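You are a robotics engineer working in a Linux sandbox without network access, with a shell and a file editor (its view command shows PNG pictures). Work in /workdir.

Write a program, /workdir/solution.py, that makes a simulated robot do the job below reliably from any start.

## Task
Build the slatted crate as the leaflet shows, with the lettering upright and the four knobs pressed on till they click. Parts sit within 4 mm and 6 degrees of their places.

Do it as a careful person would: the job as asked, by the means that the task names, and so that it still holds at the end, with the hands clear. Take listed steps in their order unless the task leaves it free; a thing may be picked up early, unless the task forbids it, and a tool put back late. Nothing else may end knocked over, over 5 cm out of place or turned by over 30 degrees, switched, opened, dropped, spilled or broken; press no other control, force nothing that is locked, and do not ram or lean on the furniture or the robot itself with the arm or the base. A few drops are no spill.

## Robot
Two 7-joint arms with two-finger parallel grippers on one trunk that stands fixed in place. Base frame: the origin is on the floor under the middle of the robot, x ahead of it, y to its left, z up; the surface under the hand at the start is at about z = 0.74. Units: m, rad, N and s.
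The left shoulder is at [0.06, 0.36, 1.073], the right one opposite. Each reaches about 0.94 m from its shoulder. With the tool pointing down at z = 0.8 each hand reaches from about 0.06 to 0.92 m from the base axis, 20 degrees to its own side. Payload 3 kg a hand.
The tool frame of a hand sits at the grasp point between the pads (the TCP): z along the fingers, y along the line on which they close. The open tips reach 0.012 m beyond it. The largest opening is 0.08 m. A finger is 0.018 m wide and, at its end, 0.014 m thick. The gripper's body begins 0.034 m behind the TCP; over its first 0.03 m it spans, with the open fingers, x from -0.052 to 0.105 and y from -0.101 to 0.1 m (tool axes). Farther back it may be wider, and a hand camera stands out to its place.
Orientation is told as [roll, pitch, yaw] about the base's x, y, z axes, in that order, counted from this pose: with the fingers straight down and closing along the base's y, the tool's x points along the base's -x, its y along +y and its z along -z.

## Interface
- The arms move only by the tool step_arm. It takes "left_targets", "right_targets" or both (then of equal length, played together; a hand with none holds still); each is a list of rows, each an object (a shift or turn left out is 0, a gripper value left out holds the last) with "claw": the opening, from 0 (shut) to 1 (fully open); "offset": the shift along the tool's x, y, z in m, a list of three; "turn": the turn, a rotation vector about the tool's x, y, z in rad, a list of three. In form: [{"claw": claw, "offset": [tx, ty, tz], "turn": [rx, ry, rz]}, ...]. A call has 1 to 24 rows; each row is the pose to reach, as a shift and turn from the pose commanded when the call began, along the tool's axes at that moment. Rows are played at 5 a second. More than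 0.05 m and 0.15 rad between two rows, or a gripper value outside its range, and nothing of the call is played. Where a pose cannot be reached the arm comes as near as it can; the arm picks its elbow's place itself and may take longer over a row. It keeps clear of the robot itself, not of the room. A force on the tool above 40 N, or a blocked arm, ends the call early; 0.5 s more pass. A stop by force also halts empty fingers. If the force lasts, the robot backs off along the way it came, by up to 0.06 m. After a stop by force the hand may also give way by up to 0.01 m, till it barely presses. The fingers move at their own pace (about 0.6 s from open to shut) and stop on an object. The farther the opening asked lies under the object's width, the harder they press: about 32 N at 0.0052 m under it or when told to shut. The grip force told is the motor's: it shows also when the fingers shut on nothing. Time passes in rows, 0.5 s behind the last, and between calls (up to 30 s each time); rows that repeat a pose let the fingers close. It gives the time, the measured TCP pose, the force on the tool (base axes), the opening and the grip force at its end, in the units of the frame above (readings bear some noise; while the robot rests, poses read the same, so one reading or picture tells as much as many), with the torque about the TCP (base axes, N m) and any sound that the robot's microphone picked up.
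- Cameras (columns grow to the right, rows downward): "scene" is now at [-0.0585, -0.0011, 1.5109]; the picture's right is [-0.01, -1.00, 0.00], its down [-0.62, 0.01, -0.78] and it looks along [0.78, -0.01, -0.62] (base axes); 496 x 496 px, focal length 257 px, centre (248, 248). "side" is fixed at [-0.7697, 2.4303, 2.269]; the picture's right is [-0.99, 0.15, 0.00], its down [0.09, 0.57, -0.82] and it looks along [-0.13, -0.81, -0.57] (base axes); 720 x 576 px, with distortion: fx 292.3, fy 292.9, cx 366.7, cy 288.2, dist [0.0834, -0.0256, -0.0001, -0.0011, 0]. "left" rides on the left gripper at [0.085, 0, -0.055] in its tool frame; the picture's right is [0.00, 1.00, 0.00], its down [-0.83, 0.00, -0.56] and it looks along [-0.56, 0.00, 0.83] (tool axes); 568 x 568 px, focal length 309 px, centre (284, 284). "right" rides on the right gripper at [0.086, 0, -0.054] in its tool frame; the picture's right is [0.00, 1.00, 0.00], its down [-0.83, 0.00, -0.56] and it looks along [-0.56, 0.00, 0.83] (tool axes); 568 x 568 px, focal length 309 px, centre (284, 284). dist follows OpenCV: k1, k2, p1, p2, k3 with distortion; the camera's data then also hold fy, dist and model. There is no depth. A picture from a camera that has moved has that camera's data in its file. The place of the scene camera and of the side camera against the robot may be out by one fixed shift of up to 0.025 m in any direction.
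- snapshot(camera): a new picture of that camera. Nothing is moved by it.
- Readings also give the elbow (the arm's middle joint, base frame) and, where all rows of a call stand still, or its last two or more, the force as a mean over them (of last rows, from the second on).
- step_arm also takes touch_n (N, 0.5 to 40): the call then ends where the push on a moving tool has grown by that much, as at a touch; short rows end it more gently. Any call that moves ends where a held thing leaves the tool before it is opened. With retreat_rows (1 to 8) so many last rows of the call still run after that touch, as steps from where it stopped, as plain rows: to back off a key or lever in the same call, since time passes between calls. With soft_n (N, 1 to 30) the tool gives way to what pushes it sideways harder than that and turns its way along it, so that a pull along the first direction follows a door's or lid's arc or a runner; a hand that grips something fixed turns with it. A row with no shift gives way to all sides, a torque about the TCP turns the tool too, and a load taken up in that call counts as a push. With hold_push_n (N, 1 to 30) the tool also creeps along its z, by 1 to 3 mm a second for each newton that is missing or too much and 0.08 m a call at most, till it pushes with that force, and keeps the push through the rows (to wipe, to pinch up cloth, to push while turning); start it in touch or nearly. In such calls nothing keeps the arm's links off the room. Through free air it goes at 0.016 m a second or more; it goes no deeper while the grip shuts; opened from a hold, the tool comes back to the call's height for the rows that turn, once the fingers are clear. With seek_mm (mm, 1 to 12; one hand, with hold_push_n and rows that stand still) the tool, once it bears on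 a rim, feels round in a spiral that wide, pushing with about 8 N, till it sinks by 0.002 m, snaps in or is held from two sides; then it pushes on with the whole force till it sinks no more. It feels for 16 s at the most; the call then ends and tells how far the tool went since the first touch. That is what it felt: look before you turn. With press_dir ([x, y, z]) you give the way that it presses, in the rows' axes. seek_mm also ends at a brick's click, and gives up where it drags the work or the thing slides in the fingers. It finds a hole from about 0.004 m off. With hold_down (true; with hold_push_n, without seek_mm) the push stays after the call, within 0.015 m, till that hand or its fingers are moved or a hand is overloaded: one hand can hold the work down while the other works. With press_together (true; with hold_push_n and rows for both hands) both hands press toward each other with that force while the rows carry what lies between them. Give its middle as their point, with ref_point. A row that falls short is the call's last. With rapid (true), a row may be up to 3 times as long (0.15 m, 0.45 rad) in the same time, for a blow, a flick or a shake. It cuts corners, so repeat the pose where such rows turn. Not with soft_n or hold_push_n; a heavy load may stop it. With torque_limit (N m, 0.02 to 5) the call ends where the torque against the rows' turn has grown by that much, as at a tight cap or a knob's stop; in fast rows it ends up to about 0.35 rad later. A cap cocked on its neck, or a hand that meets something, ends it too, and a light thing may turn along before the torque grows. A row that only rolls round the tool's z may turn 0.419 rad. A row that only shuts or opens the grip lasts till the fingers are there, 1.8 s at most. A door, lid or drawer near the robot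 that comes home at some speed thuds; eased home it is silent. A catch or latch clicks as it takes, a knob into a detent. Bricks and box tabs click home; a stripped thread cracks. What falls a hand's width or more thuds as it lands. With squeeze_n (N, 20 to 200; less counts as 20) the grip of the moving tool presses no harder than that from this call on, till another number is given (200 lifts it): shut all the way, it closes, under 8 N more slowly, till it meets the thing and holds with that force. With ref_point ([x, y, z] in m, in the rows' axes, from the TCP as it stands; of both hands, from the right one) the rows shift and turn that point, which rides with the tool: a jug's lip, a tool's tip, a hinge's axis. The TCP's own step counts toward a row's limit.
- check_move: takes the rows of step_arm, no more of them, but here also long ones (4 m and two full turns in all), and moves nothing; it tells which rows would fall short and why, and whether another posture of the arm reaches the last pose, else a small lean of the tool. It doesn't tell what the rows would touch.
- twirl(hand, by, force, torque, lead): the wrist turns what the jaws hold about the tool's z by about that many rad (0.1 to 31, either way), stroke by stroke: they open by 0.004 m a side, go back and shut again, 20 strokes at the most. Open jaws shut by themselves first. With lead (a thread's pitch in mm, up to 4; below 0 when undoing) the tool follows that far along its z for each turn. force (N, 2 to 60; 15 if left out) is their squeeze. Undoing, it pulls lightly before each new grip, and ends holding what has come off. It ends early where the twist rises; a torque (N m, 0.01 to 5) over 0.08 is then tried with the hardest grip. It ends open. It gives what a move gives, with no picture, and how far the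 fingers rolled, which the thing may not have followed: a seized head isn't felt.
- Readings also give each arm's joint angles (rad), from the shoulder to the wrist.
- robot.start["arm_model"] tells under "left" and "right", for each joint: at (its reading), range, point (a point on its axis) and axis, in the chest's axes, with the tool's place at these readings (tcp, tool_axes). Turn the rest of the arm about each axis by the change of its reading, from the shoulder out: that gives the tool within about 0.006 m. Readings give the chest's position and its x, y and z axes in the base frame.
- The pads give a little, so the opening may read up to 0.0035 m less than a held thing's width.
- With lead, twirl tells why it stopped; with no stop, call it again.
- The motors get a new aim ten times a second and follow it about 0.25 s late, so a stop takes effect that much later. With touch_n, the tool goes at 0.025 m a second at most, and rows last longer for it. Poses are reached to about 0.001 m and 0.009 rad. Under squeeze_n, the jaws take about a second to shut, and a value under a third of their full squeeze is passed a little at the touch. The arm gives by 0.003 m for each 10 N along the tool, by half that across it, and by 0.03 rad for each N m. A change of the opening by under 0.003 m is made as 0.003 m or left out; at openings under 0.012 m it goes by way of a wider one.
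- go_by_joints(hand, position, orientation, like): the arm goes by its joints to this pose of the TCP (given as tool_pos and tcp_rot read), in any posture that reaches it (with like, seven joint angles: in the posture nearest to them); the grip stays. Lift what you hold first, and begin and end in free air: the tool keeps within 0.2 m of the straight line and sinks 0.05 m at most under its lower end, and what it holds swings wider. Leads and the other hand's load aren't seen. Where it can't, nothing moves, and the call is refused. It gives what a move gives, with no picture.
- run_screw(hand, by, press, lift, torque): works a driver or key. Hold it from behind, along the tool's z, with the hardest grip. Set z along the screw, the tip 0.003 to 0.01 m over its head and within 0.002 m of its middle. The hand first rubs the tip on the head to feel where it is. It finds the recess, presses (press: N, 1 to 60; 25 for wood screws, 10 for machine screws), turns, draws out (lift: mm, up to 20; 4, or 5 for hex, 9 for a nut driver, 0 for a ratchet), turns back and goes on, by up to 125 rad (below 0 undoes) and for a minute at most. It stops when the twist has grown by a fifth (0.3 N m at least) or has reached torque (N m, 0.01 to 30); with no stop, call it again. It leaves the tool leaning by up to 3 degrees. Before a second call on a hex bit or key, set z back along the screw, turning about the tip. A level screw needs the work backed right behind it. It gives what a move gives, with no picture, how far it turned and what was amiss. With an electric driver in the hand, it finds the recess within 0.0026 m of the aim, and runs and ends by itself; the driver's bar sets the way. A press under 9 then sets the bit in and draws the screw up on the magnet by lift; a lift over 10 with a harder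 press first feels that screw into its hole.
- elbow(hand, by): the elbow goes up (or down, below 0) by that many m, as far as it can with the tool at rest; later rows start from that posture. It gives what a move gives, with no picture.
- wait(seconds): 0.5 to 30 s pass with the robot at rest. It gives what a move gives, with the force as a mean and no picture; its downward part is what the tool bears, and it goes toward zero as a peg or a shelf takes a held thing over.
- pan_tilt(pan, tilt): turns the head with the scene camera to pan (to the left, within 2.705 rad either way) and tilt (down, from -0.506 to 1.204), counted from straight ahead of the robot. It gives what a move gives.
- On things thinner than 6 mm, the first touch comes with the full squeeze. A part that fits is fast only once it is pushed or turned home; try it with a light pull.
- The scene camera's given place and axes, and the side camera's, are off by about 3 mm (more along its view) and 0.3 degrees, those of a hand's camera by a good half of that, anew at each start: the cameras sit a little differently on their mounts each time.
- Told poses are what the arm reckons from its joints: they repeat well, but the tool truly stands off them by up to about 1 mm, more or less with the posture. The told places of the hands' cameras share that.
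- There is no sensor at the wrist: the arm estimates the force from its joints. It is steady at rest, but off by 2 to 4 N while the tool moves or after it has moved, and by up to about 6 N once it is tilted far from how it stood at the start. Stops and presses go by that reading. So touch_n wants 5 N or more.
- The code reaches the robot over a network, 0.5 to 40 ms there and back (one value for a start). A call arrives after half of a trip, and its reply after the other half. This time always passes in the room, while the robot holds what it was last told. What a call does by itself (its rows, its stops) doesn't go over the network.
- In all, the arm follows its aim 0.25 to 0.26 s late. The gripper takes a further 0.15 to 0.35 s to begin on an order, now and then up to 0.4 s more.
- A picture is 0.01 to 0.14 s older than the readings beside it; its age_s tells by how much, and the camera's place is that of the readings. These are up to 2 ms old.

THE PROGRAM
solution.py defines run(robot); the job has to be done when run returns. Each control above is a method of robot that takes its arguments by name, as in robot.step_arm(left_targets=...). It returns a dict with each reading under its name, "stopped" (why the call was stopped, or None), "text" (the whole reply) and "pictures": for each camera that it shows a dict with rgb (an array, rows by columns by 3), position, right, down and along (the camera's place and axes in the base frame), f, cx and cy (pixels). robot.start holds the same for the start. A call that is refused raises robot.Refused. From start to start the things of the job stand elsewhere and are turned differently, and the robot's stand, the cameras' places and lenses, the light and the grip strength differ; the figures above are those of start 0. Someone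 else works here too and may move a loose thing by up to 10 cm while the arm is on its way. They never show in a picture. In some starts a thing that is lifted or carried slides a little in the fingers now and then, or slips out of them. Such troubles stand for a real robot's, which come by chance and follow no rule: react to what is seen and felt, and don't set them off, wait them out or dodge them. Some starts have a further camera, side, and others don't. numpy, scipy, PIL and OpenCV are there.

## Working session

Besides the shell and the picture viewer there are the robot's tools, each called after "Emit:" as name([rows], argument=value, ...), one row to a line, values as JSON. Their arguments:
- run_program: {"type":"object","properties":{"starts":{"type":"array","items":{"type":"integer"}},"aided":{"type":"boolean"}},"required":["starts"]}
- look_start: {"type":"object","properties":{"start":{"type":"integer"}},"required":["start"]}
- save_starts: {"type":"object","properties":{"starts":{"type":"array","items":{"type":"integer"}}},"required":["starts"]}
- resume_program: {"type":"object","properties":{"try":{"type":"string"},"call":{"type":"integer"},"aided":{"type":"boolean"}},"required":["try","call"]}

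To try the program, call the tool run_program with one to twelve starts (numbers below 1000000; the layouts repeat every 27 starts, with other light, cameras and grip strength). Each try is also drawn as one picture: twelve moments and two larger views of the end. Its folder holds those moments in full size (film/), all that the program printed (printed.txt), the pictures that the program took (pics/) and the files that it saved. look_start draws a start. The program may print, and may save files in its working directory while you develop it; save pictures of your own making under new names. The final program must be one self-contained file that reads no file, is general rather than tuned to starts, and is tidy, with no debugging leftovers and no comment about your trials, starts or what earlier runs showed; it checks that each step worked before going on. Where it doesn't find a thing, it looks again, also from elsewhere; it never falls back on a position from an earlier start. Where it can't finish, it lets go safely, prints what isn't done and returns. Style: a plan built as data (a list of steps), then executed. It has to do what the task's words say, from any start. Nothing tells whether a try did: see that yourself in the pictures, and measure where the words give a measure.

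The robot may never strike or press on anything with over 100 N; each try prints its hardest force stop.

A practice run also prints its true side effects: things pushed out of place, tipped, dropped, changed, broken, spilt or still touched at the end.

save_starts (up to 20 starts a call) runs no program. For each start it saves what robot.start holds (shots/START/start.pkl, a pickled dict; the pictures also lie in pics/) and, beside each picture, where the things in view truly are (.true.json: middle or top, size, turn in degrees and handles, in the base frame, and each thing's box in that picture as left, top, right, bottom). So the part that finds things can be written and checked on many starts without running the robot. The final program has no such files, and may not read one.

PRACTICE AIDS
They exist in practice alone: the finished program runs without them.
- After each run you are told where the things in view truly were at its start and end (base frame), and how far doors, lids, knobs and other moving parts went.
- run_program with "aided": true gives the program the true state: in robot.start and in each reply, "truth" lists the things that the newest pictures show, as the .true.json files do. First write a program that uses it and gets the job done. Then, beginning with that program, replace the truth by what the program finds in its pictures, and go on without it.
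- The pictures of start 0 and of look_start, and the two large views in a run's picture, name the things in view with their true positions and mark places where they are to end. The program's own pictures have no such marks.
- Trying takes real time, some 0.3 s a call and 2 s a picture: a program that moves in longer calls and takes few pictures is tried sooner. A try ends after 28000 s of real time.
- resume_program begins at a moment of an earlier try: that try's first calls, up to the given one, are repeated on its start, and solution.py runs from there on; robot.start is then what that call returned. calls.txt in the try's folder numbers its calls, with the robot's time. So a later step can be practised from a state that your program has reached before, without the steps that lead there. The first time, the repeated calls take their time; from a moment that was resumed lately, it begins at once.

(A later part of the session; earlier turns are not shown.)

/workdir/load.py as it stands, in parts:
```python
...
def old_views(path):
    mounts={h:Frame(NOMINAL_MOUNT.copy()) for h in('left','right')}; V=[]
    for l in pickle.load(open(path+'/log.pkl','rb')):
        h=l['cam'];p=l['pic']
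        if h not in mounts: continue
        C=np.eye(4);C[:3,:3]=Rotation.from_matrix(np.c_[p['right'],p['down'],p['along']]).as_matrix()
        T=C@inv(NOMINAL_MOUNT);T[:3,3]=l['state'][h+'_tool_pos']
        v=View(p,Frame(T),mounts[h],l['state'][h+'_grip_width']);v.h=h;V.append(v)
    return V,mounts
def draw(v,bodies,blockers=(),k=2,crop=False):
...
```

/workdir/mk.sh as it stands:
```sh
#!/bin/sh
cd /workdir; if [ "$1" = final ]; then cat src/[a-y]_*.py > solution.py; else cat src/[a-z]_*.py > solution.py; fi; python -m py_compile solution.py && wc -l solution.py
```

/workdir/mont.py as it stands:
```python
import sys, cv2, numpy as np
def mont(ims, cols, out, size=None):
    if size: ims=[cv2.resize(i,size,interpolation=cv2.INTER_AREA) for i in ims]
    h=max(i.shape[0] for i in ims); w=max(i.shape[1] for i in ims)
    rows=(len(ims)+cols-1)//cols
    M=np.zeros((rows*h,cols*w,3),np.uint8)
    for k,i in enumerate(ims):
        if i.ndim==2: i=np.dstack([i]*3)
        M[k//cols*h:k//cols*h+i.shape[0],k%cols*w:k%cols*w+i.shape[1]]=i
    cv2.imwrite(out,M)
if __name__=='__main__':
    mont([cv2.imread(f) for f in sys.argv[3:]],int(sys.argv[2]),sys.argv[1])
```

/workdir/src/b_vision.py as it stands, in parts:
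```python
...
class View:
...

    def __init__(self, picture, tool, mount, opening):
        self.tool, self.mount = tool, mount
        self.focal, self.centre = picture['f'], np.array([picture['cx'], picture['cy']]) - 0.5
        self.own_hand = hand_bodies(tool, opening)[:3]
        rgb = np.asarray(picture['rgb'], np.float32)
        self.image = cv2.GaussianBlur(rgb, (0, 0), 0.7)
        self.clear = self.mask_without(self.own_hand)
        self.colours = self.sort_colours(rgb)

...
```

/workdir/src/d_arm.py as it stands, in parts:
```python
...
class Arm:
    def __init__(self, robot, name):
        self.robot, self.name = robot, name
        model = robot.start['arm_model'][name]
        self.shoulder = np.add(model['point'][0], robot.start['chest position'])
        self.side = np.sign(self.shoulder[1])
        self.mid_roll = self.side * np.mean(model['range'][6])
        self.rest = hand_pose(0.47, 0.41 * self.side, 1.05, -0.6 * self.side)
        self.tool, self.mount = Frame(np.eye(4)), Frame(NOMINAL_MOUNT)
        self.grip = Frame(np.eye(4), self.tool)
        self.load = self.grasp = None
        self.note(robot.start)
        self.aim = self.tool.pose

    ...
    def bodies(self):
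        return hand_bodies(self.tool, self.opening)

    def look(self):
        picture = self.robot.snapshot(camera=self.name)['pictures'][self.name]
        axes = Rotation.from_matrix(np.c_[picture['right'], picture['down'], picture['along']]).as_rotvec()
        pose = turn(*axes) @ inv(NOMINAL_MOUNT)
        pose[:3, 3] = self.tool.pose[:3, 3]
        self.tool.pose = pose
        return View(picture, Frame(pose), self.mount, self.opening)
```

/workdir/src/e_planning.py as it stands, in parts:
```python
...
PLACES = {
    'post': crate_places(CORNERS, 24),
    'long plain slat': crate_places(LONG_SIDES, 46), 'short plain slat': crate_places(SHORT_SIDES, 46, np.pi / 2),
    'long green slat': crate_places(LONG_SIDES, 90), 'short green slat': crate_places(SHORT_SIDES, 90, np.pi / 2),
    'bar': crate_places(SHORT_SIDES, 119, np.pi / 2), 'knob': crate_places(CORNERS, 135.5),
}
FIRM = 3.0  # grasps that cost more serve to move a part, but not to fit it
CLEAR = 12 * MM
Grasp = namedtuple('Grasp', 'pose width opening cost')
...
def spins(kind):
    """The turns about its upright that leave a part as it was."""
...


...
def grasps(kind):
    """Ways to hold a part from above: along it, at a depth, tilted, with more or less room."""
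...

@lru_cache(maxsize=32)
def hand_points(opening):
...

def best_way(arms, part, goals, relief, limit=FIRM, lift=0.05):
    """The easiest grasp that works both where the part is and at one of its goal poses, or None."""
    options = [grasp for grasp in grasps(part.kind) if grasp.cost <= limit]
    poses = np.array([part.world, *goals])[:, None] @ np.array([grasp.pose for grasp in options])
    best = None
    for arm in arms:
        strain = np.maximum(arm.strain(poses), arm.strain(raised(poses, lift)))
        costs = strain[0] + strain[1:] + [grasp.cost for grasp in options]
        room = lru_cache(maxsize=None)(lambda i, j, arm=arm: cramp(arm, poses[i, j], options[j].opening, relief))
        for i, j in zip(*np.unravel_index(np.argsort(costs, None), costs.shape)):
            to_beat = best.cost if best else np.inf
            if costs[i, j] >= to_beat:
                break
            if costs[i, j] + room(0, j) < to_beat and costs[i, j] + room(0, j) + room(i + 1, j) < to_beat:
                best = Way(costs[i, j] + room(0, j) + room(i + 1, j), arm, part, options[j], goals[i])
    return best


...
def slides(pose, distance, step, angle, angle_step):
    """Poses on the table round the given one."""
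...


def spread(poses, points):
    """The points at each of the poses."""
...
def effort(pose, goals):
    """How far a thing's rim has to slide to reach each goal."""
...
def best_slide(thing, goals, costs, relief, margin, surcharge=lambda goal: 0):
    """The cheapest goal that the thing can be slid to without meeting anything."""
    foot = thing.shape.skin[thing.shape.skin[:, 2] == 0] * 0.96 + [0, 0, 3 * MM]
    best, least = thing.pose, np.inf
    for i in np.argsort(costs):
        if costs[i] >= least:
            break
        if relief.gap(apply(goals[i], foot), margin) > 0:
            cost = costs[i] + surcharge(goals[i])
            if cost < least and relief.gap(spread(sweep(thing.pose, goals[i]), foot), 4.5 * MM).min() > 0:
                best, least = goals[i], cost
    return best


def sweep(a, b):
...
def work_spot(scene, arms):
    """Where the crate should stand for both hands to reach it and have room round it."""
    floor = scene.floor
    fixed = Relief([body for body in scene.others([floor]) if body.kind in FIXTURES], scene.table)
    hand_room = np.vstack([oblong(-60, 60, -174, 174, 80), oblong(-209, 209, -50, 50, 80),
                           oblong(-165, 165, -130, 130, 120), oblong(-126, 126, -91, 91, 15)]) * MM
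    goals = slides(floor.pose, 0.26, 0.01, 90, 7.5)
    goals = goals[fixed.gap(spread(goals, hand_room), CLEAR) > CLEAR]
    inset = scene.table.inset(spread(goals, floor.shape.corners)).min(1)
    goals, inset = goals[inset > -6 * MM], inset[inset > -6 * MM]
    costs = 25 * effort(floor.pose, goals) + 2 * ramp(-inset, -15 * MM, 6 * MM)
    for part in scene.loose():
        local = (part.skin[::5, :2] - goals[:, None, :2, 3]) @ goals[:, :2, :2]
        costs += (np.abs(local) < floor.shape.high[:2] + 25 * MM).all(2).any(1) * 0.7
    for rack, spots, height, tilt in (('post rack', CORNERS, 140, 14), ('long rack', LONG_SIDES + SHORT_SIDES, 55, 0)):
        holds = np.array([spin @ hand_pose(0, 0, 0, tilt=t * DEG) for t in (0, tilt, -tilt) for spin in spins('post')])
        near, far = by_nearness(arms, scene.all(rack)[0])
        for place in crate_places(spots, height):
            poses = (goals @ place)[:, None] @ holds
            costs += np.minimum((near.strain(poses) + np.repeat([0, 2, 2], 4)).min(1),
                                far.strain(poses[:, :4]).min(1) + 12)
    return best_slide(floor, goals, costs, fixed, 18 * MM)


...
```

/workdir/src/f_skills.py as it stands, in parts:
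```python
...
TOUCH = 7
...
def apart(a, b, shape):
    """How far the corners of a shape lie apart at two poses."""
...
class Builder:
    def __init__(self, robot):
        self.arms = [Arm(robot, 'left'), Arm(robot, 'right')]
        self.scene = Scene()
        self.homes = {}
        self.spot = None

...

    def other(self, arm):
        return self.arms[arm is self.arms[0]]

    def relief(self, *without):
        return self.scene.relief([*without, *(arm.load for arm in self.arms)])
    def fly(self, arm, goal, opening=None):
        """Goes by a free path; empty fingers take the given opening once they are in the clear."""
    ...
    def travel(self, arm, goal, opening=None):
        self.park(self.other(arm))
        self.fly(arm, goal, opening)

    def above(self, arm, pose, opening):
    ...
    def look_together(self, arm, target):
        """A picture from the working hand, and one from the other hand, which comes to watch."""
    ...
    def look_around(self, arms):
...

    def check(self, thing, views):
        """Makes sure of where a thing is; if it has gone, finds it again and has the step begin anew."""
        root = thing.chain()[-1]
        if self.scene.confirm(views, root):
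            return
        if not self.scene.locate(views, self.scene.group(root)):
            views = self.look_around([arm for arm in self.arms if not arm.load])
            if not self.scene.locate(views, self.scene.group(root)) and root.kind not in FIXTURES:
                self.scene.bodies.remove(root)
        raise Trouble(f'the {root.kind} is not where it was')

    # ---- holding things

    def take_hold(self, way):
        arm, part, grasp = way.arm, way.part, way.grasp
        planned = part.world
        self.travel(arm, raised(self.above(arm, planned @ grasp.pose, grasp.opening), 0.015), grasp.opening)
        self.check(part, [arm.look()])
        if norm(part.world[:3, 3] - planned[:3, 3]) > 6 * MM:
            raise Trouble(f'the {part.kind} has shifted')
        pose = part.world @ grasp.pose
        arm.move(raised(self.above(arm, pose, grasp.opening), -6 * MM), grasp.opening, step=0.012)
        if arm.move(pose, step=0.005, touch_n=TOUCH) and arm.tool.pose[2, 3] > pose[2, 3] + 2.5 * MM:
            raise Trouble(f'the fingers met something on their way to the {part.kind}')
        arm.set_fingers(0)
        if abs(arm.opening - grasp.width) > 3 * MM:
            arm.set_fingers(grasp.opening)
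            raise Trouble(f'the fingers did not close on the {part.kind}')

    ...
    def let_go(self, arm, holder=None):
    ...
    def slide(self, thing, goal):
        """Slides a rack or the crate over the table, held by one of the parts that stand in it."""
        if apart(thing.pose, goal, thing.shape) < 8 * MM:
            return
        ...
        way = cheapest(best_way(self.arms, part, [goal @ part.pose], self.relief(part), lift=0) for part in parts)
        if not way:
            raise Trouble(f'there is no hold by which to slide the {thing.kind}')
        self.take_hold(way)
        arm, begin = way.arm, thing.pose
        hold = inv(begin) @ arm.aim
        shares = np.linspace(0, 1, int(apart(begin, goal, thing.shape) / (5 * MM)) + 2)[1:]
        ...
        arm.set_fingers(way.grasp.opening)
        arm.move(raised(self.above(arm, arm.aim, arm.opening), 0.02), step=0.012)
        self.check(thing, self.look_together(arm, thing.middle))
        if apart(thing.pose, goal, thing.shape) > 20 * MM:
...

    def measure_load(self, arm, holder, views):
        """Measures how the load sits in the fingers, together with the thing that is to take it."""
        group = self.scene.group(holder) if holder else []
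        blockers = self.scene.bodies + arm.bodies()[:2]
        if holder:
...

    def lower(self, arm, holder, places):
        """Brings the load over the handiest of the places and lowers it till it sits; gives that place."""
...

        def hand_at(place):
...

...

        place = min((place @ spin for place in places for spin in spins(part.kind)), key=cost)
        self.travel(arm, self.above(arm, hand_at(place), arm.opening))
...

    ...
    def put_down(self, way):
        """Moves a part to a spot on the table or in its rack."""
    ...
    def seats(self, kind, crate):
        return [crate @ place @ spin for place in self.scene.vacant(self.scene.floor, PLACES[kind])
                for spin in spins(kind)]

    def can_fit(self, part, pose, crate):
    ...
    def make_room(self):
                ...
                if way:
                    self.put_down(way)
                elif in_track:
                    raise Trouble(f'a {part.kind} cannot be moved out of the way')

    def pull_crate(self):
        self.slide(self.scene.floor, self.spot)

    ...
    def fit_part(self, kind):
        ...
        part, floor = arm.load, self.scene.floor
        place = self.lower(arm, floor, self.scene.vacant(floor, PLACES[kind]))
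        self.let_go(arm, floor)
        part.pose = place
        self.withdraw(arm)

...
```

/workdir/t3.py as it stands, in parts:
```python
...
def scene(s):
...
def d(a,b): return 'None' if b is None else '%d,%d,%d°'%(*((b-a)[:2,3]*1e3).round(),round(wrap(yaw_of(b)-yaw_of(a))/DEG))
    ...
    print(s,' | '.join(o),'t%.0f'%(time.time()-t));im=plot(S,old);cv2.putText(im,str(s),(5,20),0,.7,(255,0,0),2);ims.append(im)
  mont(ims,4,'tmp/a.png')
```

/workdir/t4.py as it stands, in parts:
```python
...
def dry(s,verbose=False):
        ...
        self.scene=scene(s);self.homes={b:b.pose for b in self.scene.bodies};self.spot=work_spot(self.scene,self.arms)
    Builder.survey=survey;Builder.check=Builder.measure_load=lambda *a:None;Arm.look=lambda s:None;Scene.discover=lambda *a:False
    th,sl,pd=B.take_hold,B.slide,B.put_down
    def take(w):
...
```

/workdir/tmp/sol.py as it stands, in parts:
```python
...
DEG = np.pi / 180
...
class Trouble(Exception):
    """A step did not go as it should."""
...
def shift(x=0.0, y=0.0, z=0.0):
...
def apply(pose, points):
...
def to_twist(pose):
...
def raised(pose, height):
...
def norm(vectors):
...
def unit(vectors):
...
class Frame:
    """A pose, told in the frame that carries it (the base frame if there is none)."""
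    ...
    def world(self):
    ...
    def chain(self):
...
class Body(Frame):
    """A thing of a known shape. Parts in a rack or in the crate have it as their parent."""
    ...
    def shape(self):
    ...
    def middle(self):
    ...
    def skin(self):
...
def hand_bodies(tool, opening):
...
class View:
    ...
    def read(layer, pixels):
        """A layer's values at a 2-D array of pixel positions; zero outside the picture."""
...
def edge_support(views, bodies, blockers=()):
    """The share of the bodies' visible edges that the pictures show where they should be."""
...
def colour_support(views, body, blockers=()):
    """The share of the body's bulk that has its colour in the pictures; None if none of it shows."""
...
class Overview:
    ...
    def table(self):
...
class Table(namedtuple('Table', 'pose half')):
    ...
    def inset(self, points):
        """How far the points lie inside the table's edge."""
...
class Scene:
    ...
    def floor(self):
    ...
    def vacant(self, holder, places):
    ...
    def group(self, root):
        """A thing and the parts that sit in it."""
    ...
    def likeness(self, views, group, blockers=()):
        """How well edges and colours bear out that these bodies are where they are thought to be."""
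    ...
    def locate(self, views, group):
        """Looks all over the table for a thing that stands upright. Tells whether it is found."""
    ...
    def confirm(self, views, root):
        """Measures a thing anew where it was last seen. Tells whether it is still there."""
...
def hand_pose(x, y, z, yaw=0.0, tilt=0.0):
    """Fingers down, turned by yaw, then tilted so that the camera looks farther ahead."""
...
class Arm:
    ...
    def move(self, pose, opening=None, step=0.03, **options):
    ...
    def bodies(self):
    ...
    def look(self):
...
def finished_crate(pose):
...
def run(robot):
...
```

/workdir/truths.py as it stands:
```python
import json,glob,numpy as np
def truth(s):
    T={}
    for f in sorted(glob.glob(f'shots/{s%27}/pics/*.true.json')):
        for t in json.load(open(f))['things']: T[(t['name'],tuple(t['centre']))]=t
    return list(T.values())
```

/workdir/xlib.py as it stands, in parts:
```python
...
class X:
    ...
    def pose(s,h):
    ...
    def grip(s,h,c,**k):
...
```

```bash
cd /workdir && cat > t5.py <<'E'
from t3 import *
C=[b for b in finished_crate(shift(.62,0,.74)) if b.kind in('floor','post')]
P=np.vstack([b.skin for b in C])
def dist(pose,P):
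    best=(9,None)
    for b in hand_bodies(Frame(pose),0.024):
        L=apply(inv(b.world),P)[:,None];bx=b.shape.boxes
        D=norm(np.maximum(np.maximum(bx[:,0]-L,L-bx[:,1]),0)).min(0)
        if D.min()<best[0]: best=(D.min(),b.kind[0]+str(D.argmin()))
    return best
for kind in('short plain slat','long plain slat'):
  W=C[0].pose@PLACES[kind][0]
  for z in(8,12):
    print(kind,z,'cols x=-38..38')
    for t in(-26,-18,-14,-10,0,10):
        print('%4d'%t,*['%3d%s'%(d*1e3,n) for d,n in [dist(W@hand_pose(x*MM,0,z*MM,tilt=t*DEG),P) for x in(-45,-38,-32,-26,-20,-13,0,13,26,38)]])
E
python t5.py
```

```text
short plain slat 8 cols x=-38..38
 -26   1f0   3c0   0c0   0c0   0p2   0p2   0p1   0p1   0p0   0p0
 -18   0c1   0c1   0c1   0c0   0c0   0p2   0p2   0p1   0p0   0p0
 -14   3c1   0c1   0c1   0c1   0c0   0c0   0p2   0p2   0p1   0p0
 -10   1c2   1c1   0c1   0c1   0c1   0c0   0p2   0p2   0p1   0p0
   0   0p0   0c2   0c2   0c2   0c1   0c1   0c0   0p2   0p2   0p2
  10   0p0   0p0   0p0   0p1   0c2   0c1   0c0   0c0   0p2   0p2
short plain slat 12 cols x=-38..38
 -26   2f0   4c0   0c0   0c0   0p2   0p2   0p1   0p1   0p0   0p0
 -18   2c1   2c1   4c1   1c0   0c0   0c0   0p2   0p2   0p0   0p0
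 -14   3f0   0c1   0c1   1c1   0c0   0c0   0p2   0p2   0p1   0p0
 -10   2p0   2c1   0c1   0c1   0c1   0c0   0p2   0p2   0p2   0p0
   0   0p0   0c2   0c2   0c2   0c1   0c1   0c0   0p2   0p2   0p2
  10   0p0   0p0   0p0   0c2   0c2   0c2   0c0   0c0   0p2   0p2
long plain slat 8 cols x=-38..38
 -26   0c0   2c0   4c0   7c0  10c0  14c0  11p2   0p2   0p2   0p1
 -18   0c0   0c0   0c0   0c0   0c0   0c0  12c0   8p2   0p2   0p2
 -14   0c0   0c0   0c0   0c0   0c0   0c0   7c0  13p2   0p2   0p2
 -10   0c0   0c0   0c0   0c0   0c0   0c0   2c0  11c0   5p2   0p2
   0   0c0   0c0   0c0   0c0   0c0   0c0   0c0   0c0   9c0   4p2
  10   0c1   0c0   0c0   0c0   0c0   0c0   0c0   0c0   0c0   9c0
long plain slat 12 cols x=-38..38
 -26   2c0   5c0   8c0  10c0  13c0  17c0  12p2   0p2   0p2   0p1
 -18   0c0   0c0   0c0   0c0   0c0   0c0  12c0   9p2   0p2   0p2
 -14   0c0   0c0   0c0   0c0   0c0   0c0   7c0  14p2   1p2   0p2
 -10   0c0   0c0   0c0   0c0   0c0   0c0   2c0  14c0   6p2   0p2
   0   0c0   0c0   0c0   0c0   0c0   0c0   0c0   0c0   9c0   4p2
  10   0c1   0c0   0c0   0c0   0c0   0c0   0c0   0c0   0c0  10c0
```

```bash
cd /workdir && python - <<'E'
s=open('/workdir/src/e_planning.py').read()
s=s.replace('''FIRM = 3.0''','''# Between two near posts the hand has no room to go all the way down: the slat slides the last bit.
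SLIDES_HOME = {'short plain slat': 15 * MM}
FIRM = 3.0''')
s=s.replace('''def best_way(arms, part, goals, relief, limit=FIRM, lift=0.05):''','''def best_way(arms, part, goals, relief, limit=FIRM, lift=0.05, options=None):''')
s=s.replace('''    options = [grasp for grasp in grasps(part.kind) if grasp.cost <= limit]
    poses = np.array([part.world''','''    options = options or [grasp for grasp in grasps(part.kind) if grasp.cost <= limit]
    poses = np.array([part.world''')
s=s.replace('''@lru_cache(maxsize=32)''','''def fingertips_on(part):
    """Ways to set the shut fingers' tips on the middle of a lying part."""
    found = []
    for yaw, tilt in itertools.product(range(0, 360, 30), (0, -22, -42)):
        pose = hand_pose(0, 0, 0, yaw * DEG, tilt * DEG)
        tip = apply(pose, [7 * MM * np.sign(tilt), 0, 12 * MM])
        pose = shift(*np.r_[part.middle[:2], part.skin[:, 2].max() + 1.5 * MM] - tip) @ pose
        found.append(Grasp(inv(part.world) @ pose, 0, 0, abs(tilt) / 40))
    return found


@lru_cache(maxsize=32)''')
s=s.replace('''    foot = thing.shape.skin[thing.shape.skin[:, 2] == 0] * 0.96 + [0, 0, 3 * MM]
''','''    foot = apply(inv(thing.pose), thing.skin[thing.skin[:, 2] < TABLE_Z + MM] + [0, 0, 3 * MM]) * 0.96
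''')
s=s.replace('''        costs += (np.abs(local) < floor.shape.high[:2] + 25 * MM).all(2).any(1) * 0.7
''','''        movable = best_way(arms, part, [part.pose], scene.relief([part]), np.inf)
        costs += (np.abs(local) < floor.shape.high[:2] + 20 * MM).all(2).any(1) * (0.7 if movable else 15)
''')
open('/workdir/src/e_planning.py','w').write(s)
s=open('/workdir/src/f_skills.py').read()
s=s.replace('''        return [crate @ place @ spin for place in self.scene.vacant(self.scene.floor, PLACES[kind])
                for spin in spins(kind)]
''','''        return [crate @ raised(place, SLIDES_HOME.get(kind, 0)) @ spin
                for place in self.scene.vacant(self.scene.floor, PLACES[kind]) for spin in spins(kind)]
''')
s=s.replace('''        place = min((place @ spin for place in places for spin in spins(part.kind)), key=cost)''','''        place = min(places, key=cost)''')
s=s.replace('''        place = self.lower(arm, floor, self.scene.vacant(floor, PLACES[kind]))
        self.let_go(arm, floor)
        part.pose = place
''','''        place = self.lower(arm, floor, self.seats(kind, np.eye(4)))
        self.let_go(arm, floor)
        part.pose = raised(place, -SLIDES_HOME.get(kind, 0))
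''')
s=s.replace('''    def measure_load(''','''    def rake(self, part, crate):
        """Draws a lying part with the fingertips a little way toward where it can be picked up."""
        relief = self.relief(part)
        goals = slides(part.pose, 0.16, 0.016, 0, 1)
        goals = goals[(self.scene.table.inset(goals[:, :3, 3]) > 0.045) & (effort(part.pose, goals) > MM)]

        def awkwardness(goal):
            way = best_way(self.arms, Body(part.kind, goal), [goal], relief, np.inf)
            return way.cost if way else np.inf

        goal = best_slide(part, goals, 60 * effort(part.pose, goals), relief, 6 * MM, awkwardness)
        stroke = goal[:3, 3] - part.pose[:3, 3]
        stroke = unit(stroke) * min(norm(stroke), 0.04)
        way = best_way(self.arms, part, [shift(*stroke) @ part.pose], relief, lift=0, options=fingertips_on(part))
        if not way or not stroke.any():
            return False
        arm, pose = way.arm, shift(*-4 * MM * unit(stroke)) @ self.hover(way)
        arm.move(raised(pose, 4 * MM), step=0.008)
        arm.move(raised(pose, -6 * MM), step=0.001, touch_n=TOUCH)
        arm.move(shift(*stroke) @ raised(arm.aim, -2 * MM), step=0.004, touch_n=25)
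        part.pose = shift(*stroke) @ part.pose
        arm.move(raised(arm.aim, 0.01), step=0.005)
        self.fly(arm, shift(*-0.02 * arm.aim[:3, 2]) @ raised(arm.aim, 0.08), WIDE)
        self.refind(part, [arm.look()])
        return True

    def measure_load(''')
s=s.replace('''    def check(self, thing, views):
        """Makes sure of where a thing is; if it has gone, finds it again and has the step begin anew."""
        root = thing.chain()[-1]
        if self.scene.confirm(views, root):
            return
        if not self.scene.locate(views, self.scene.group(root)):
            views = self.look_around([arm for arm in self.arms if not arm.load])
            if not self.scene.locate(views, self.scene.group(root)) and root.kind not in FIXTURES:
                self.scene.bodies.remove(root)
        raise Trouble(f'the {root.kind} is not where it was')
''','''    def refind(self, thing, views):
        """Measures a thing anew, looking round for it if need be. Tells whether it was where it had been."""
        if self.scene.confirm(views, thing):
            return True
        if not self.scene.locate(views, self.scene.group(thing)):
            views = self.look_around([arm for arm in self.arms if not arm.load])
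            if not self.scene.locate(views, self.scene.group(thing)) and thing.kind not in FIXTURES:
                self.scene.bodies.remove(thing)
        return False

    def check(self, part, views):
        thing = part.chain()[-1]
        before = thing.pose
        if not self.refind(thing, views) or apart(before, thing.pose, thing.shape) > 10 * MM:
            raise Trouble(f'the {thing.kind} is not where it was')
''')
s=s.replace('''    def take_hold(self, way):
        arm, part, grasp = way.arm, way.part, way.grasp
        planned = part.world
        self.travel(arm, raised(self.above(arm, planned @ grasp.pose, grasp.opening), 0.015), grasp.opening)
        self.check(part, [arm.look()])
        if norm(part.world[:3, 3] - planned[:3, 3]) > 6 * MM:
            raise Trouble(f'the {part.kind} has shifted')
        pose = part.world @ grasp.pose
''','''    def hover(self, way):
        """Has a close look from just over the part; gives the hand's pose for the grasp."""
        arm, part, grasp = way.arm, way.part, way.grasp
        self.travel(arm, raised(self.above(arm, part.world @ grasp.pose, grasp.opening), 0.015), grasp.opening)
        self.check(part, [arm.look()])
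        return part.world @ grasp.pose

    def take_hold(self, way):
        arm, part, grasp, pose = way.arm, way.part, way.grasp, self.hover(way)
''')
s=s.replace("self.check(thing, self.look_together(arm, thing.middle))","self.refind(thing, [arm.look()])")
s=s.replace("arm.move(raised(self.above(arm, arm.aim, arm.opening), 0.02), step=0.012)\n        self.refind","self.fly(arm, raised(self.above(arm, arm.aim, WIDE), 0.03), WIDE)\n        self.refind")
s=s.replace("self.refind(thing, [arm.look()])\n        if apart","self.refind(thing, self.look_together(arm, thing.middle) if thing.kind == 'floor' else [arm.look()])\n        if apart")
s=s.replace('''        if not way:
            raise Trouble(f'no {kind} is within reach')
        self.put_down(way)
        return None
''','''        if way:
            self.put_down(way)
        elif not any(self.rake(part, scene.floor.pose) for part in parts if not part.parent):
            raise Trouble(f'no {kind} is within reach')
        return None
''')
open('/workdir/src/f_skills.py','w').write(s)
s=open('/workdir/t4.py').read()
s=s.replace("Builder.check=Builder.measure_load","Builder.refind=Builder.check=Builder.measure_load")
s=s.replace("    B.take_hold,B.slide","    rk=B.rake\n    def rake(p,c):\n        a=p.pose;r=rk(p,c);o.append('rake(%s)'%d(a,p.pose));return r\n    B.rake=rake\n    B.take_hold,B.slide")
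open('/workdir/t4.py','w').write(s)
E
cat > dry.sh <<'E'
cd /workdir; export OMP_NUM_THREADS=1 OPENBLAS_NUM_THREADS=1; python t4.py $(seq 0 2 26) > tmp/o1 & sleep 2; python t4.py $(seq 1 2 26) > tmp/o2; wait; cat tmp/o1 tmp/o2 | sort -n
E
sh dry.sh
```

```text
0 >k >k [f -80,-10,15°] [s 0,-40,24°] [l -8,0,0°] | calls 289 rows 2170 t7
1 [f -20,-80,15°] [s -40,20,0°] sgs:l0.6/2.8 | calls 260 rows 2003 t7
2 >b b:l9.0/10.1 >k >k [f -80,-150,7°] [s -60,0,60°] [l 0,-8,0°] [s -32,24,-16°] sgs:l0.7/5.9 FAIL fit knob 4: no knob is to be seen | calls 310 rows 2388 t9
3 >k [f -40,-80,0°] [s -60,0,45°] [s -40,0,24°] | calls 278 rows 2080 t6
4 [f -70,-40,15°] [s -40,0,24°] sgs:l1.0/2.4 | calls 259 rows 2009 t6
5 [f -80,-10,7°] [s -16,0,-8°] | calls 259 rows 1969 t6
6 [f -20,-60,-30°] [s -40,0,15°] >b b:r7.3/11.3 k:r1.6/4.1 | calls 271 rows 2048 t6
7 >b b:r3.8/4.1 >k [f -90,-30,7°] [s -40,0,24°] FAIL fit knob 4: no knob is to be seen | calls 276 rows 2112 t6
8 >k [f -80,-30,7°] [s -24,32,24°] [l 0,-8,0°] | calls 274 rows 1988 t6
9 >k >k [f -70,-30,15°] [s -16,24,-16°] b:r1.5/2.6 FAIL fit knob 4: no knob is to be seen | calls 278 rows 2165 t7
10 [f -80,-30,22°] [s -20,80,45°] [s 0,40,24°] FAIL fit knob 3: no knob is to be seen | calls 245 rows 1899 t5
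11 [f -60,-60,30°] [s -40,0,15°] | calls 257 rows 2011 t6
12 >k [f -50,-40,0°] [s -40,0,24°] rake(-32,0,0°) | calls 276 rows 2104 t6
13 >b [f -70,-30,15°] [s -40,0,24°] k:r1.6/2.6 rake(0,0,0°) FAIL fit knob 4: no knob is within reach | calls 255 rows 1944 t7
14 >k [f -110,0,7°] [s -40,-20,45°] [s -40,0,24°] | calls 279 rows 2077 t6
15 >k [f -30,-90,-60°] [s -40,0,24°] sgs:l1.0/3.0 >b b:r3.7/4.8 k:r1.6/2.6 | calls 283 rows 2200 t7
16 [f -40,-20,7°] [s -40,20,15°] | calls 257 rows 1950 t6
17 [f -60,10,15°] [s -24,-8,0°] | calls 257 rows 1971 t6
18 [f -40,-40,15°] [s -40,0,24°] sgs:l1.0/2.5 rake(-7,-39,0°) rake(-10,-39,0°) rake(0,-32,0°) b:r1.0/3.4 FAIL fit knob 3: no knob is to be seen | calls 260 rows 2001 t10
19 [f -90,-130,0°] [s -40,0,-24°] rake(0,0,0°) FAIL fit bar 2: no bar is within reach | calls 191 rows 1470 t5
20 >k [f -90,-40,0°] [s -24,0,0°] rake(0,0,0°) FAIL fit knob 4: no knob is within reach | calls 250 rows 1855 t8
21 [f -30,-50,7°] [s -24,16,0°] FAIL fit knob 4: no knob is to be seen | calls 252 rows 1957 t6
22 >b b:r2.3/2.3 >k >k >k [f -70,-120,82°] [s -60,-40,60°] [s -40,0,24°] sgs:l1.3/2.4 sgs:l0.7/2.6 | calls 320 rows 2428 t8
23 >k [f -70,-120,7°] [s -60,60,60°] [s -24,32,24°] FAIL fit short green slat 2: there is no hold by which to slide the short rack | calls 178 rows 1355 t5
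24 [f -30,-40,15°] [s -8,24,-8°] [l 0,-8,0°] sgs:l1.0/2.3 rake(-37,-14,0°) rake(-37,-15,0°) rake(-38,-13,0°) | calls 291 rows 2230 t7
25 [f -40,-30,15°] [s -40,0,-8°] FAIL fit bar 2: the right hand has no free way | calls 189 rows 1441 t6
26 >b [f -100,-20,0°] [s -40,0,8°] | calls 266 rows 2008 t6
```

```bash
cd /workdir && python - <<'E'
s=open('/workdir/src/e_planning.py').read()
s=s.replace('''        if relief.gap(apply(goals[i], foot), margin) > 0:
            cost = costs[i] + surcharge(goals[i])
            if cost < least and relief.gap(spread(sweep(thing.pose, goals[i]), foot), 4.5 * MM).min() > 0:
''','''        stays = np.allclose(goals[i], thing.pose)
        if stays or relief.gap(apply(goals[i], foot), margin) > 0:
            cost = costs[i] + surcharge(goals[i])
            if cost < least and (stays or relief.gap(spread(sweep(thing.pose, goals[i]), foot), 4.5 * MM).min() > 0):
''')
open('/workdir/src/e_planning.py','w').write(s)
E
sh mk.sh
```

```text
1470 solution.py
```

Emit:
run_program(starts=[5,8], aided=true)

```text
start 5: the program ran to its end; ended at 63 s after 24 calls; force stops 0; side effects: none; picture: runs/011_start5/film.png
truly, at the start (base frame, m): slatted crate floor middle [0.705, 0.078, 0.752], turned -91.0 degrees; corner post middle [0.757, -0.181, 0.81], turned -96.0 degrees; corner post middle [0.75, -0.246, 0.81], turned -96.0 degrees; corner post middle [0.743, -0.312, 0.81], turned -96.0 degrees; corner post middle [0.736, -0.378, 0.81], turned -96.0 degrees; long plain slat middle [0.566, 0.339, 0.766], turned -93.0 degrees; long plain slat middle [0.604, 0.337, 0.766], turned -93.0 degrees; long green slat middle [0.642, 0.334, 0.766], turned -93.0 degrees; long green slat middle [0.68, 0.332,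 0.766], turned -93.0 degrees; short plain slat middle [0.743, 0.388, 0.766], turned -91.0 degrees; short plain slat middle [0.781, 0.387, 0.766], turned -91.0 degrees; short green slat middle [0.819, 0.386, 0.766], turned -91.0 degrees; short green slat middle [0.857, 0.386, 0.766], turned -91.0 degrees; carrying bar middle [0.662, -0.273, 0.746], turned -89.0 degrees; carrying bar middle [0.617, -0.18, 0.746], turned 90.0 degrees; post knob middle [0.691, -0.089, 0.75], turned -88.0 degrees
truly, at the end (base frame, m): slatted crate floor middle [0.705, 0.078, 0.752], turned -91.0 degrees; corner post middle [0.757, -0.181, 0.81], turned -96.0 degrees; corner post middle [0.75, -0.246, 0.81], turned -96.0 degrees; corner post middle [0.743, -0.312, 0.81], turned -96.0 degrees; corner post middle [0.736, -0.378, 0.81], turned -96.0 degrees; long plain slat middle [0.566, 0.339, 0.766], turned -93.0 degrees; long plain slat middle [0.604, 0.337, 0.766], turned -93.0 degrees; long green slat middle [0.642, 0.334, 0.766], turned -93.0 degrees; long green slat middle [0.68, 0.332, 0.766], turned -93.0 degrees; short plain slat middle [0.743, 0.388, 0.766], turned -91.0 degrees; short plain slat middle [0.781, 0.387, 0.766], turned -91.0 degrees; short green slat middle [0.819, 0.386, 0.766], turned -91.0 degrees; short green slat middle [0.857, 0.386, 0.766], turned -91.0 degrees; carrying bar middle [0.662, -0.273, 0.746], turned -89.0 degrees; carrying bar middle [0.617, -0.18, 0.746], turned 90.0 degrees; post knob middle [0.691, -0.089, 0.75], turned -88.0 degrees
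make room for the crate: a bar cannot be moved out of the way
make room for the crate: a bar cannot be moved out of the way
make room for the crate: a bar cannot be moved out of the way
Not done: make room for the crate, fit post 1, pull the crate within reach, fit post 2, fit post 3, fit post 4, fit long plain slat 1, fit long plain slat 2, fit short plain slat 1, fit short plain slat 2, fit long green slat 1, fit long green slat 2, fit short green slat 1, fit short green slat 2, fit bar 1, fit bar 2, fit knob 1, fit knob 2, fit knob 3, fit knob 4, take the hands away

start 8: the program ran to its end; ended at 272 s after 140 calls; force stops 0; side effects: kd post3 is still touched; picture: runs/011_start8/film.png
truly, at the start (base frame, m): slatted crate floor middle [0.687, 0.037, 0.752], turned -96.0 degrees; corner post middle [0.765, -0.14, 0.81], turned -92.0 degrees; corner post middle [0.763, -0.206, 0.81], turned -92.0 degrees; corner post middle [0.761, -0.272, 0.81], turned -92.0 degrees; corner post middle [0.759, -0.338, 0.81], turned -92.0 degrees; long plain slat middle [0.578, 0.387, 0.766], turned -78.0 degrees; long plain slat middle [0.616, 0.394, 0.766], turned -78.0 degrees; long green slat middle [0.653, 0.402, 0.766], turned -78.0 degrees; long green slat middle [0.69, 0.41, 0.766], turned -78.0 degrees; short plain slat middle [0.765, 0.355, 0.766], turned -93.0 degrees; short plain slat middle [0.802, 0.353, 0.766], turned -93.0 degrees; short green slat middle [0.84, 0.35, 0.766], turned -93.0 degrees; short green slat middle [0.878, 0.348, 0.766], turned -93.0 degrees; carrying bar middle [0.657, -0.267, 0.746], turned -90.0 degrees; carrying bar middle [0.601, -0.308, 0.746], turned 96.0 degrees; post knob middle [0.549, -0.26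, 0.75], turned 107.0 degrees
truly, at the end (base frame, m): slatted crate floor middle [0.624, 0.011, 0.752], turned -91.0 degrees; corner post middle [0.694, -0.099, 0.81], turned -89.0 degrees; corner post middle [0.763, -0.206, 0.81], turned -92.0 degrees; corner post middle [0.549, -0.095, 0.81], turned -91.0 degrees; corner post middle [0.469, -0.41, 1.012], turned -146.0 degrees; long plain slat middle [0.578, 0.387, 0.766], turned -78.0 degrees; long plain slat middle [0.616, 0.394, 0.766], turned -78.0 degrees; long green slat middle [0.653, 0.402, 0.766], turned -78.0 degrees; long green slat middle [0.69, 0.41, 0.766], turned -78.0 degrees; short plain slat middle [0.765, 0.355, 0.766], turned -93.0 degrees; short plain slat middle [0.802, 0.353, 0.766], turned -93.0 degrees; short green slat middle [0.84, 0.35, 0.766], turned -93.0 degrees; short green slat middle [0.878, 0.348, 0.766], turned -93.0 degrees; carrying bar middle [0.657, -0.267, 0.746], turned -90.0 degrees; carrying bar middle [0.601, -0.308, 0.746], turned 96.0 degrees; post knob middle [0.549, -0.26, 0.75], turned 107.0 degrees
fit post 2: the post slipped out of the fingers
fit post 3: the floor is not where it was
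fit post 3: the floor is not where it was
fit post 3: the floor is not where it was
Not done: fit post 3, fit post 4, fit long plain slat 1, fit long plain slat 2, fit short plain slat 1, fit short plain slat 2, fit long green slat 1, fit long green slat 2, fit short green slat 1, fit short green slat 2, fit bar 1, fit bar 2, fit knob 1, fit knob 2, fit knob 3, fit knob 4, take the hands away
```

```bash
cd /workdir && cat > lg.py <<'E'
import pickle,sys,numpy as np
np.set_printoptions(precision=1,suppress=True,linewidth=200)
def load(r):
    import glob; return pickle.load(open(glob.glob(f'runs/{r}*/log.pkl' if '_' not in r else f'runs/{r}/log.pkl')[0],'rb'))
def short(n): return ''.join(w[0] for w in n.split())
if __name__=='__main__':
    L=load(sys.argv[1]);a,b=int(sys.argv[2]),int(sys.argv[3]);prev={}
    for i,(n,k,r) in enumerate(L):
        T=r.get('truth',[]);cur={(short(t['name']),tuple(t['centre']),t['yaw'],t['tilt']) for t in T}
        ch=[c for c in cur if c not in prev]; prev.update({c:1 for c in cur})
        if not a<=i<=b: continue
        if n=='snapshot': print(i,'snap',k['camera']);continue
        if 'refused' in r: print(i,r);continue
        h='left' if 'left_targets' in k else 'right'
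        print(i,'%.0f'%r['t'],h[0],len(k.get(h+'_targets',[])),k.get('touch_n',''),np.array(r[h+'_tool_pos'])*1e3,'F',np.round(r[h+'_force']),'w%.1f'%(r[h+'_grip_width']*1e3),(r['stopped'] or '')[:int(sys.argv[4]) if len(sys.argv)>4 else 25],*['%s%s%d/%d'%(c[0],[round(x*1e3) for x in c[1]],c[2],c[3]) for c in ch[:3]],*[f'{x}={r[x]}' for x in r if 'sound' in x])
E
python lg.py 011_start8 42 85 90; python -c "
from lg import *
L=load('011_start8');print(L[-1][2]['text'][:1500], list(L[-1][2]))"
```

```text
42 94 l 12  [669.   62.3 984.9] F [-1. -0.  0.] w80.1  cp[750, -79, 843]-95/0
43 snap right
44 snap left
45 95 r 2  [749.6 -76.4 875.2] F [ 0. -2.  0.] w25.5  cp[750, -78, 838]-95/0
46 97 r 9 7 [749.9 -76.3 846.9] F [ 1. -0.  5.] w25.5  scf[688, 37, 752]-96/0 cp[750, -78, 810]-95/0
47 99 r 3  [749.5 -76.9 845.2] F [ 1. -2.  1.] w43.5  cp[750, -78, 810]-96/0
48 100 r 4  [749.4 -76.9 876.7] F [ 0. -1. -2.] w43.5 
49 103 l 12  [ 471.9  411.5 1049.4] F [0. 0. 2.] w80.1 
50 104 r 2  [749.6 -76.9 891. ] F [ 0. -2. -0.] w43.5 
51 snap right
52 105 r 3  [749.8 -77.2 869.8] F [-1. -2.  1.] w43.5 
53 107 r 6 7 [749.7 -76.2 846.4] F [ 1. -1.  2.] w43.5 
54 108 r 3  [749.6 -76.1 846.5] F [ 1. -1.  2.] w25.5 
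55 113 r 20 20 [693.9 -97.6 847.1] F [ 3. -0.  0.] w25.5  cp[694, -99, 810]-89/0 scf[624, 11, 752]-91/0
56 115 r 3  [693.9 -97.7 847.1] F [ 1. -1. -0.] w43.5 
57 116 r 2  [694.1 -97.7 854.9] F [ 1. -0. -2.] w43.5 
58 117 r 6  [694.  -97.4 886. ] F [2. 1. 1.] w79.5 
59 120 l 9  [538.5 146.6 917.1] F [-1.  1. -1.] w80.1 
60 snap right
61 snap left
62 123 l 9  [ 470.   410.8 1050.1] F [-1.  1. -0.] w80.1 
63 124 r 5  [ 763.3 -206.1  890.2] F [-1.  0. -0.] w43.5 
64 snap right
65 126 r 3  [ 763.2 -205.   869.5] F [-0. -1.  1.] w43.5 
66 128 r 6 7 [ 763.2 -205.   846.9] F [ 1. -3.  2.] w43.5 
67 129 r 3  [ 763.2 -205.   847. ] F [ 1. -3.  2.] w25.5 
68 131 r 6  [ 763.1 -205.   874.5] F [ 1. -2. -2.] w8.7 stopped in row 6 (right hand): the held thing left the tool; the commanded pose is now the cp[763, -207, 810]-93/0
69 132 l 2  [ 470.3  410.5 1049.7] F [-0.  0. -1.] w80.1 
70 133 r 2  [ 763.1 -205.   874.5] F [ 1. -2. -2.] w8.7 
71 134 r 3  [ 761.2 -271.2  891.6] F [ 1. -1.  0.] w43.8 
72 snap right
73 136 r 3  [ 761.8 -271.5  869.4] F [ 1. -2.  1.] w43.8 
74 137 r 6 7 [ 761.5 -271.1  846.8] F [-1. -1.  1.] w43.8 
75 139 r 3  [ 761.5 -271.1  846.9] F [-1. -1.  1.] w25.5 
76 140 r 6  [ 761.5 -271.1  875. ] F [ 1. -1. -0.] w25.5  cp[761, -272, 838]-92/0
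77 144 r 14  [548.8 -96.3 880. ] F [ 1. -2.  0.] w25.5  cp[549, -97, 843]-90/0
78 147 l 11  [469.   42.7 988.1] F [1. 1. 1.] w80.1  cp[549, -98, 843]-90/0
79 snap right
80 snap left
81 148 r 2  [548.9 -93.8 875.3] F [ 2. -2. -1.] w25.5  cp[549, -95, 838]-91/0
82 151 r 9 7 [548.6 -94.1 847.1] F [ 2. -0.  3.] w25.5  cp[549, -95, 810]-91/0
83 152 r 3  [548.6 -94.3 846.2] F [ 1. -2.  1.] w43.5 
84 154 r 4  [548.5 -94.4 875.8] F [ 2. -2. -2.] w43.5 
85 156 l 11  [ 469.8  410.3 1050.3] F [-0.  1.  1.] w80.1 
t: 272.4
left_tool_pos: [0.5796, 0.0799, 0.9703]
left_tcp_rot: [-0.005, 0.002, -0.203]
left_force: [0.1, -0.8, -0.6]
left_mean force: [0.13, -0.81, -0.64]
left_wrist_torque: [0.16, 0.04, 0.26]
left_grip_width: 0.0801
left_finger_force: 0.1
left_joint angles: [1.244, 0.333, -0.794, 2.021, 0.307, 0.908, 0.084]
left_elbow: [0.1661, 0.2288, 1.3532]
right_tool_pos: [0.4697, -0.4097, 1.05]
right_tcp_rot: [0.003, -0.002, 0.6]
right_force: [-0.3, -0.7, -0.7]
right_mean force: [-0.19, -0.63, -0.65]
right_wrist_torque: [0.05, 0.08, 0.0]
right_grip_width: 0.0255
right_finger_force: 43.0
right_joint angles: [0.037, -0.389, -0.152, 2.531, -0.065, 0.998, -0.67]
right_elbow: [0.016, -0.374, 1.3959]
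right joints allow a turn about the tool's z of: [3.665, -3.665]
chest position: [-0.0, 0.0, 1.0731]
chest axes: [[1.0, 0.0, 0.0], [0.0, 1.0, 0.0], [0.0, 0.0, 1.0]]
head pan, tilt: [0.028, 0.639] ['stopped', 'text', 't', 'left_tool_pos', 'left_tcp_rot', 'left_force', 'left_mean force', 'left_wrist_torque', 'left_grip_width', 'left_finger_force', 'left_joint angles', 'left_elbow', 'right_tool_pos', 'right_tcp_rot', 'right_force', 'right_mean force', 'right_wrist_torque', 'right_grip_width', 'right_finger_force', 'right_joint angles', 'right_elbow', "right joints allow a turn about the tool's z of", 'chest position', 'chest axes', 'head pan, tilt', 'truth', 'pictures']
```

```bash
cd /workdir && cat > rp.py <<'E'
from load import *
import lg,os,traceback
class End(BaseException): pass
class Replay:
    class Refused(Exception): pass
    def __init__(s,r,stop=None):
        s.L=lg.load(r);s.start=s.L[0][2];s.i=0;s.stop=stop
        s.pics=sorted(f for f in glob.glob(f'runs/{r}/pics/*.png') if not os.path.basename(f).startswith('000'));s.k=0
    def __getattr__(s,name):
        def call(**k):
            s.i+=1
            if s.i>=len(s.L) or (s.stop and s.i>s.stop): raise End('end of log')
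            n,a,r=s.L[s.i]
            if n!=name or [x for x in a if 'targets' in x]!=[x for x in k if 'targets' in x] or a.get('camera')!=k.get('camera'): raise End(f'diverged at {s.i}: {n} {list(a)} vs {name} {list(k)}')
            if 'refused' in r: raise s.Refused(r['refused'])
            if n=='snapshot':
                r=dict(r);c=k['camera'];r['pictures']={c:dict(r['pictures'][c],rgb=cv2.imread(s.pics[s.k])[:,:,::-1])};s.k+=1
            return r
        return call
    def truth(s):
        for j in range(min(s.i,len(s.L)-1),-1,-1):
            if s.L[j][2].get('truth'): return s.L[j][2]['truth']
        return []
    def err(s,b):
        c=[t for t in s.truth() if b.kind in t['name'] and (b.kind=='knob')==('knob' in t['name'])]
        if not c: return None
        t=min(c,key=lambda t:norm(b.middle-t['centre']));return (b.middle-t['centre'])*1e3
def replay(r,stop=None):
    R=Replay(r,stop);G.R=R
    init=Builder.__init__
    def i2(self,robot): init(self,robot);G.B=self
    Builder.__init__=i2
    sv=Builder.survey
    def cached(self):
        f=f'tmp/sv_{r}.pkl'
        if not os.path.exists(f):
            sv(self);pickle.dump((self.scene,self.homes,self.spot,[a.mount.pose for a in self.arms],R.i),open(f,'wb'));return
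        self.look_around(self.arms);self.scene,self.homes,self.spot,m,i=pickle.load(open(f,'rb'));assert i==R.i
        for a,p in zip(self.arms,m): a.mount.pose=p
    Builder.survey=cached
    try: run(R)
    except End as e: print(e)
    Builder.__init__=init;Builder.survey=sv
class G: pass
E
cat > t6.py <<'E'
from rp import *
cf=Scene.confirm;ims=[]
def confirm(S,V,root):
    r=cf(S,V,root);g=S.group(root);bl=S.bodies
    print(G.R.i,root.kind,r,'L%.2f'%S.likeness(V,g),'e',*['%.2f'%edge_support([v],g,bl) for v in V],'c',*['%.2f'%(colour_support(V,b,bl) or -1) for b in g],G.R.err(g[-1]))
    if str(G.R.i) in sys.argv[2:]: ims.extend(draw(v,g+[a.load for a in G.B.arms if a.load],bl) for v in V)
    return r
Scene.confirm=confirm
ml=Builder.measure_load
def m(B,arm,h,V):
    ml(B,arm,h,V);t=to_twist(arm.grip.pose);print(G.R.i,'  load',t[:3]*1e3,t[3:]/DEG,'L%.2f'%B.scene.likeness(V,[arm.load],arm.bodies()),G.R.err(arm.load),h and G.R.err(h))
Builder.measure_load=m
replay(sys.argv[1],max(map(int,sys.argv[2:]),default=None))
if ims: mont(ims,2,'tmp/a.png',(850,850))
E
python t6.py 011_start8 100; python lg.py 011_start8 86 100
```

```text
20 knob True L0.64 e 0.65 c 0.98 [ 25.8 108.2  -0. ]
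28   load [ 0.7  0.  -0.5] [ 0.  -3.5  0. ] L0.00 [   0.  -113.3   11.3] None
36 post rack True L0.66 e 0.69 c 0.93 -1.00 -1.00 1.00 1.00 [ 0.2  0.9 -0. ]
44 floor True L0.86 e 0.81 0.89 c 1.00 [0.7 0.9 0.2]
44   load [ 0.2 -0.   0.4] [-0.2  0.3  0. ] L0.83 [-0.7  1.5  0.1] [0.5 1.  0. ]
51 floor True L0.85 e 0.85 c 1.00 1.00 [-0.   1.4 -0.3]
61 floor True L0.47 e 0.49 0.46 c 0.98 1.00 [0.2 2.9 0.2]
64 post rack True L0.66 e 0.73 c 0.86 -1.00 1.00 1.00 [ 0.2  0.8 -0.2]
fit post 2: the post slipped out of the fingers
72 post rack True L0.69 e 0.71 c 0.96 1.00 1.00 [ 0.5  1.  -0.2]
80 floor True L0.79 e 0.81 0.78 c 1.00 1.00 [0.8 1.8 0.1]
80   load [-0.6 -0.1  0.7] [-0.1 -0.1  0.1] L0.82 [-0.   1.3 -0.7] [0.3 1.4 0.2]
88 post rack True L0.82 e 0.83 c 0.98 1.00 [ 0.9  0.7 -0.1]
97 floor False L0.23 e 0.68 0.69 c 0.96 0.49 0.13 [0.7 1.6 0.2]
end of log
86 157 r 2  [548.6 -94.2 901. ] F [ 2. -2. -0.] w43.5 
87 160 r 12  [ 760.2 -337.3  891. ] F [ 1. -1.  0.] w43.5 
88 snap right
89 162 r 3  [ 760.  -337.1  870.1] F [ 1. -1.  1.] w43.5 
90 163 r 6 7 [ 760.1 -337.1  847.2] F [ 0. -2.  1.] w43.5 
91 165 r 3  [ 760.1 -337.1  847.2] F [ 0. -2.  1.] w25.5 
92 167 r 6  [ 759.9 -337.2  874.3] F [ 0. -4. -1.] w25.5  cp[759, -338, 837]-92/1
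93 172 r 24  [554.2 122.3 897.8] F [ 2. -1.  2.] w25.5  cp[554, 121, 861]-91/0
94 173 r 2  [554.3 122.4 881.2] F [ 1. -2. -0.] w25.5  cp[554, 121, 844]-91/0
95 175 l 8  [473.8 262.  988.7] F [-1.  2.  1.] w80.1 
96 snap right
97 snap left
98 183 r 19  [ 468.5 -409.7 1051.7] F [ 2. -0. -1.] w25.5  cp[467, -410, 1014]-146/0
99 186 l 12  [ 579.8  330.1 1049.9] F [-1.  1.  0.] w80.1 
100 snap left
```

```bash
cd /workdir && python - <<'E'
s=open('/workdir/src/b_vision.py').read()
s=s.replace("def __init__(self, picture, tool, mount, opening):","def __init__(self, picture, tool, mount, hands):")
s=s.replace("""        self.own_hand = hand_bodies(tool, opening)[:3]
""","""        self.hands = hands
""").replace("self.own_hand","self.hands")
open('/workdir/src/b_vision.py','w').write(s)
s=open('/workdir/src/d_arm.py').read()
s=s.replace("return hand_bodies(self.tool, self.opening)","return hand_bodies(Frame(self.tool.pose), self.opening)")
s=s.replace("self.mount, self.opening)","self.mount, self.bodies()[:3] + self.other.bodies())")
s=s.replace("self.load = self.grasp = None","self.other = self.load = self.grasp = None")
open('/workdir/src/d_arm.py','w').write(s)
s=open('/workdir/src/f_skills.py').read()
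s=s.replace('''    def other(self, arm):
        return self.arms[arm is self.arms[0]]

''','').replace("self.other(arm)","arm.other")
s=s.replace("""        self.arms = [Arm(robot, 'left'), Arm(robot, 'right')]
""","""        self.arms = left, right = Arm(robot, 'left'), Arm(robot, 'right')
        left.other, right.other = right, left
""").replace("blockers = self.scene.bodies + arm.bodies()[:2]","blockers = self.scene.bodies")
open('/workdir/src/f_skills.py','w').write(s)
s=open('load.py').read().replace("l['state'][h+'_grip_width'])","hand_bodies(Frame(T),l['state'][h+'_grip_width'])[:3])");open('load.py','w').write(s)
s=open('t6.py').read().replace(",arm.bodies())",")").replace("Builder.measure_load=m","    if not h and str(G.R.i) in sys.argv[2:]: ims.extend(draw(v,[arm.load],B.scene.bodies) for v in V)\nBuilder.measure_load=m").replace("mont(ims,2,'tmp/a.png',(850,850))","mont(ims,2,'tmp/a.png',(760,760))");open('t6.py','w').write(s)
E
python t6.py 011_start8 28 97 | tail -3
```

```text
97 floor True L0.77 e 0.68 0.95 c 0.99 1.00 -1.00 [0.7 1.1 0.2]
97   load [ 0.3 -0.1  0.2] [-0.3 -0.2 -0.1] L0.77 [0.3 1.3 0. ] [0.  0.8 0.3]
end of log
```

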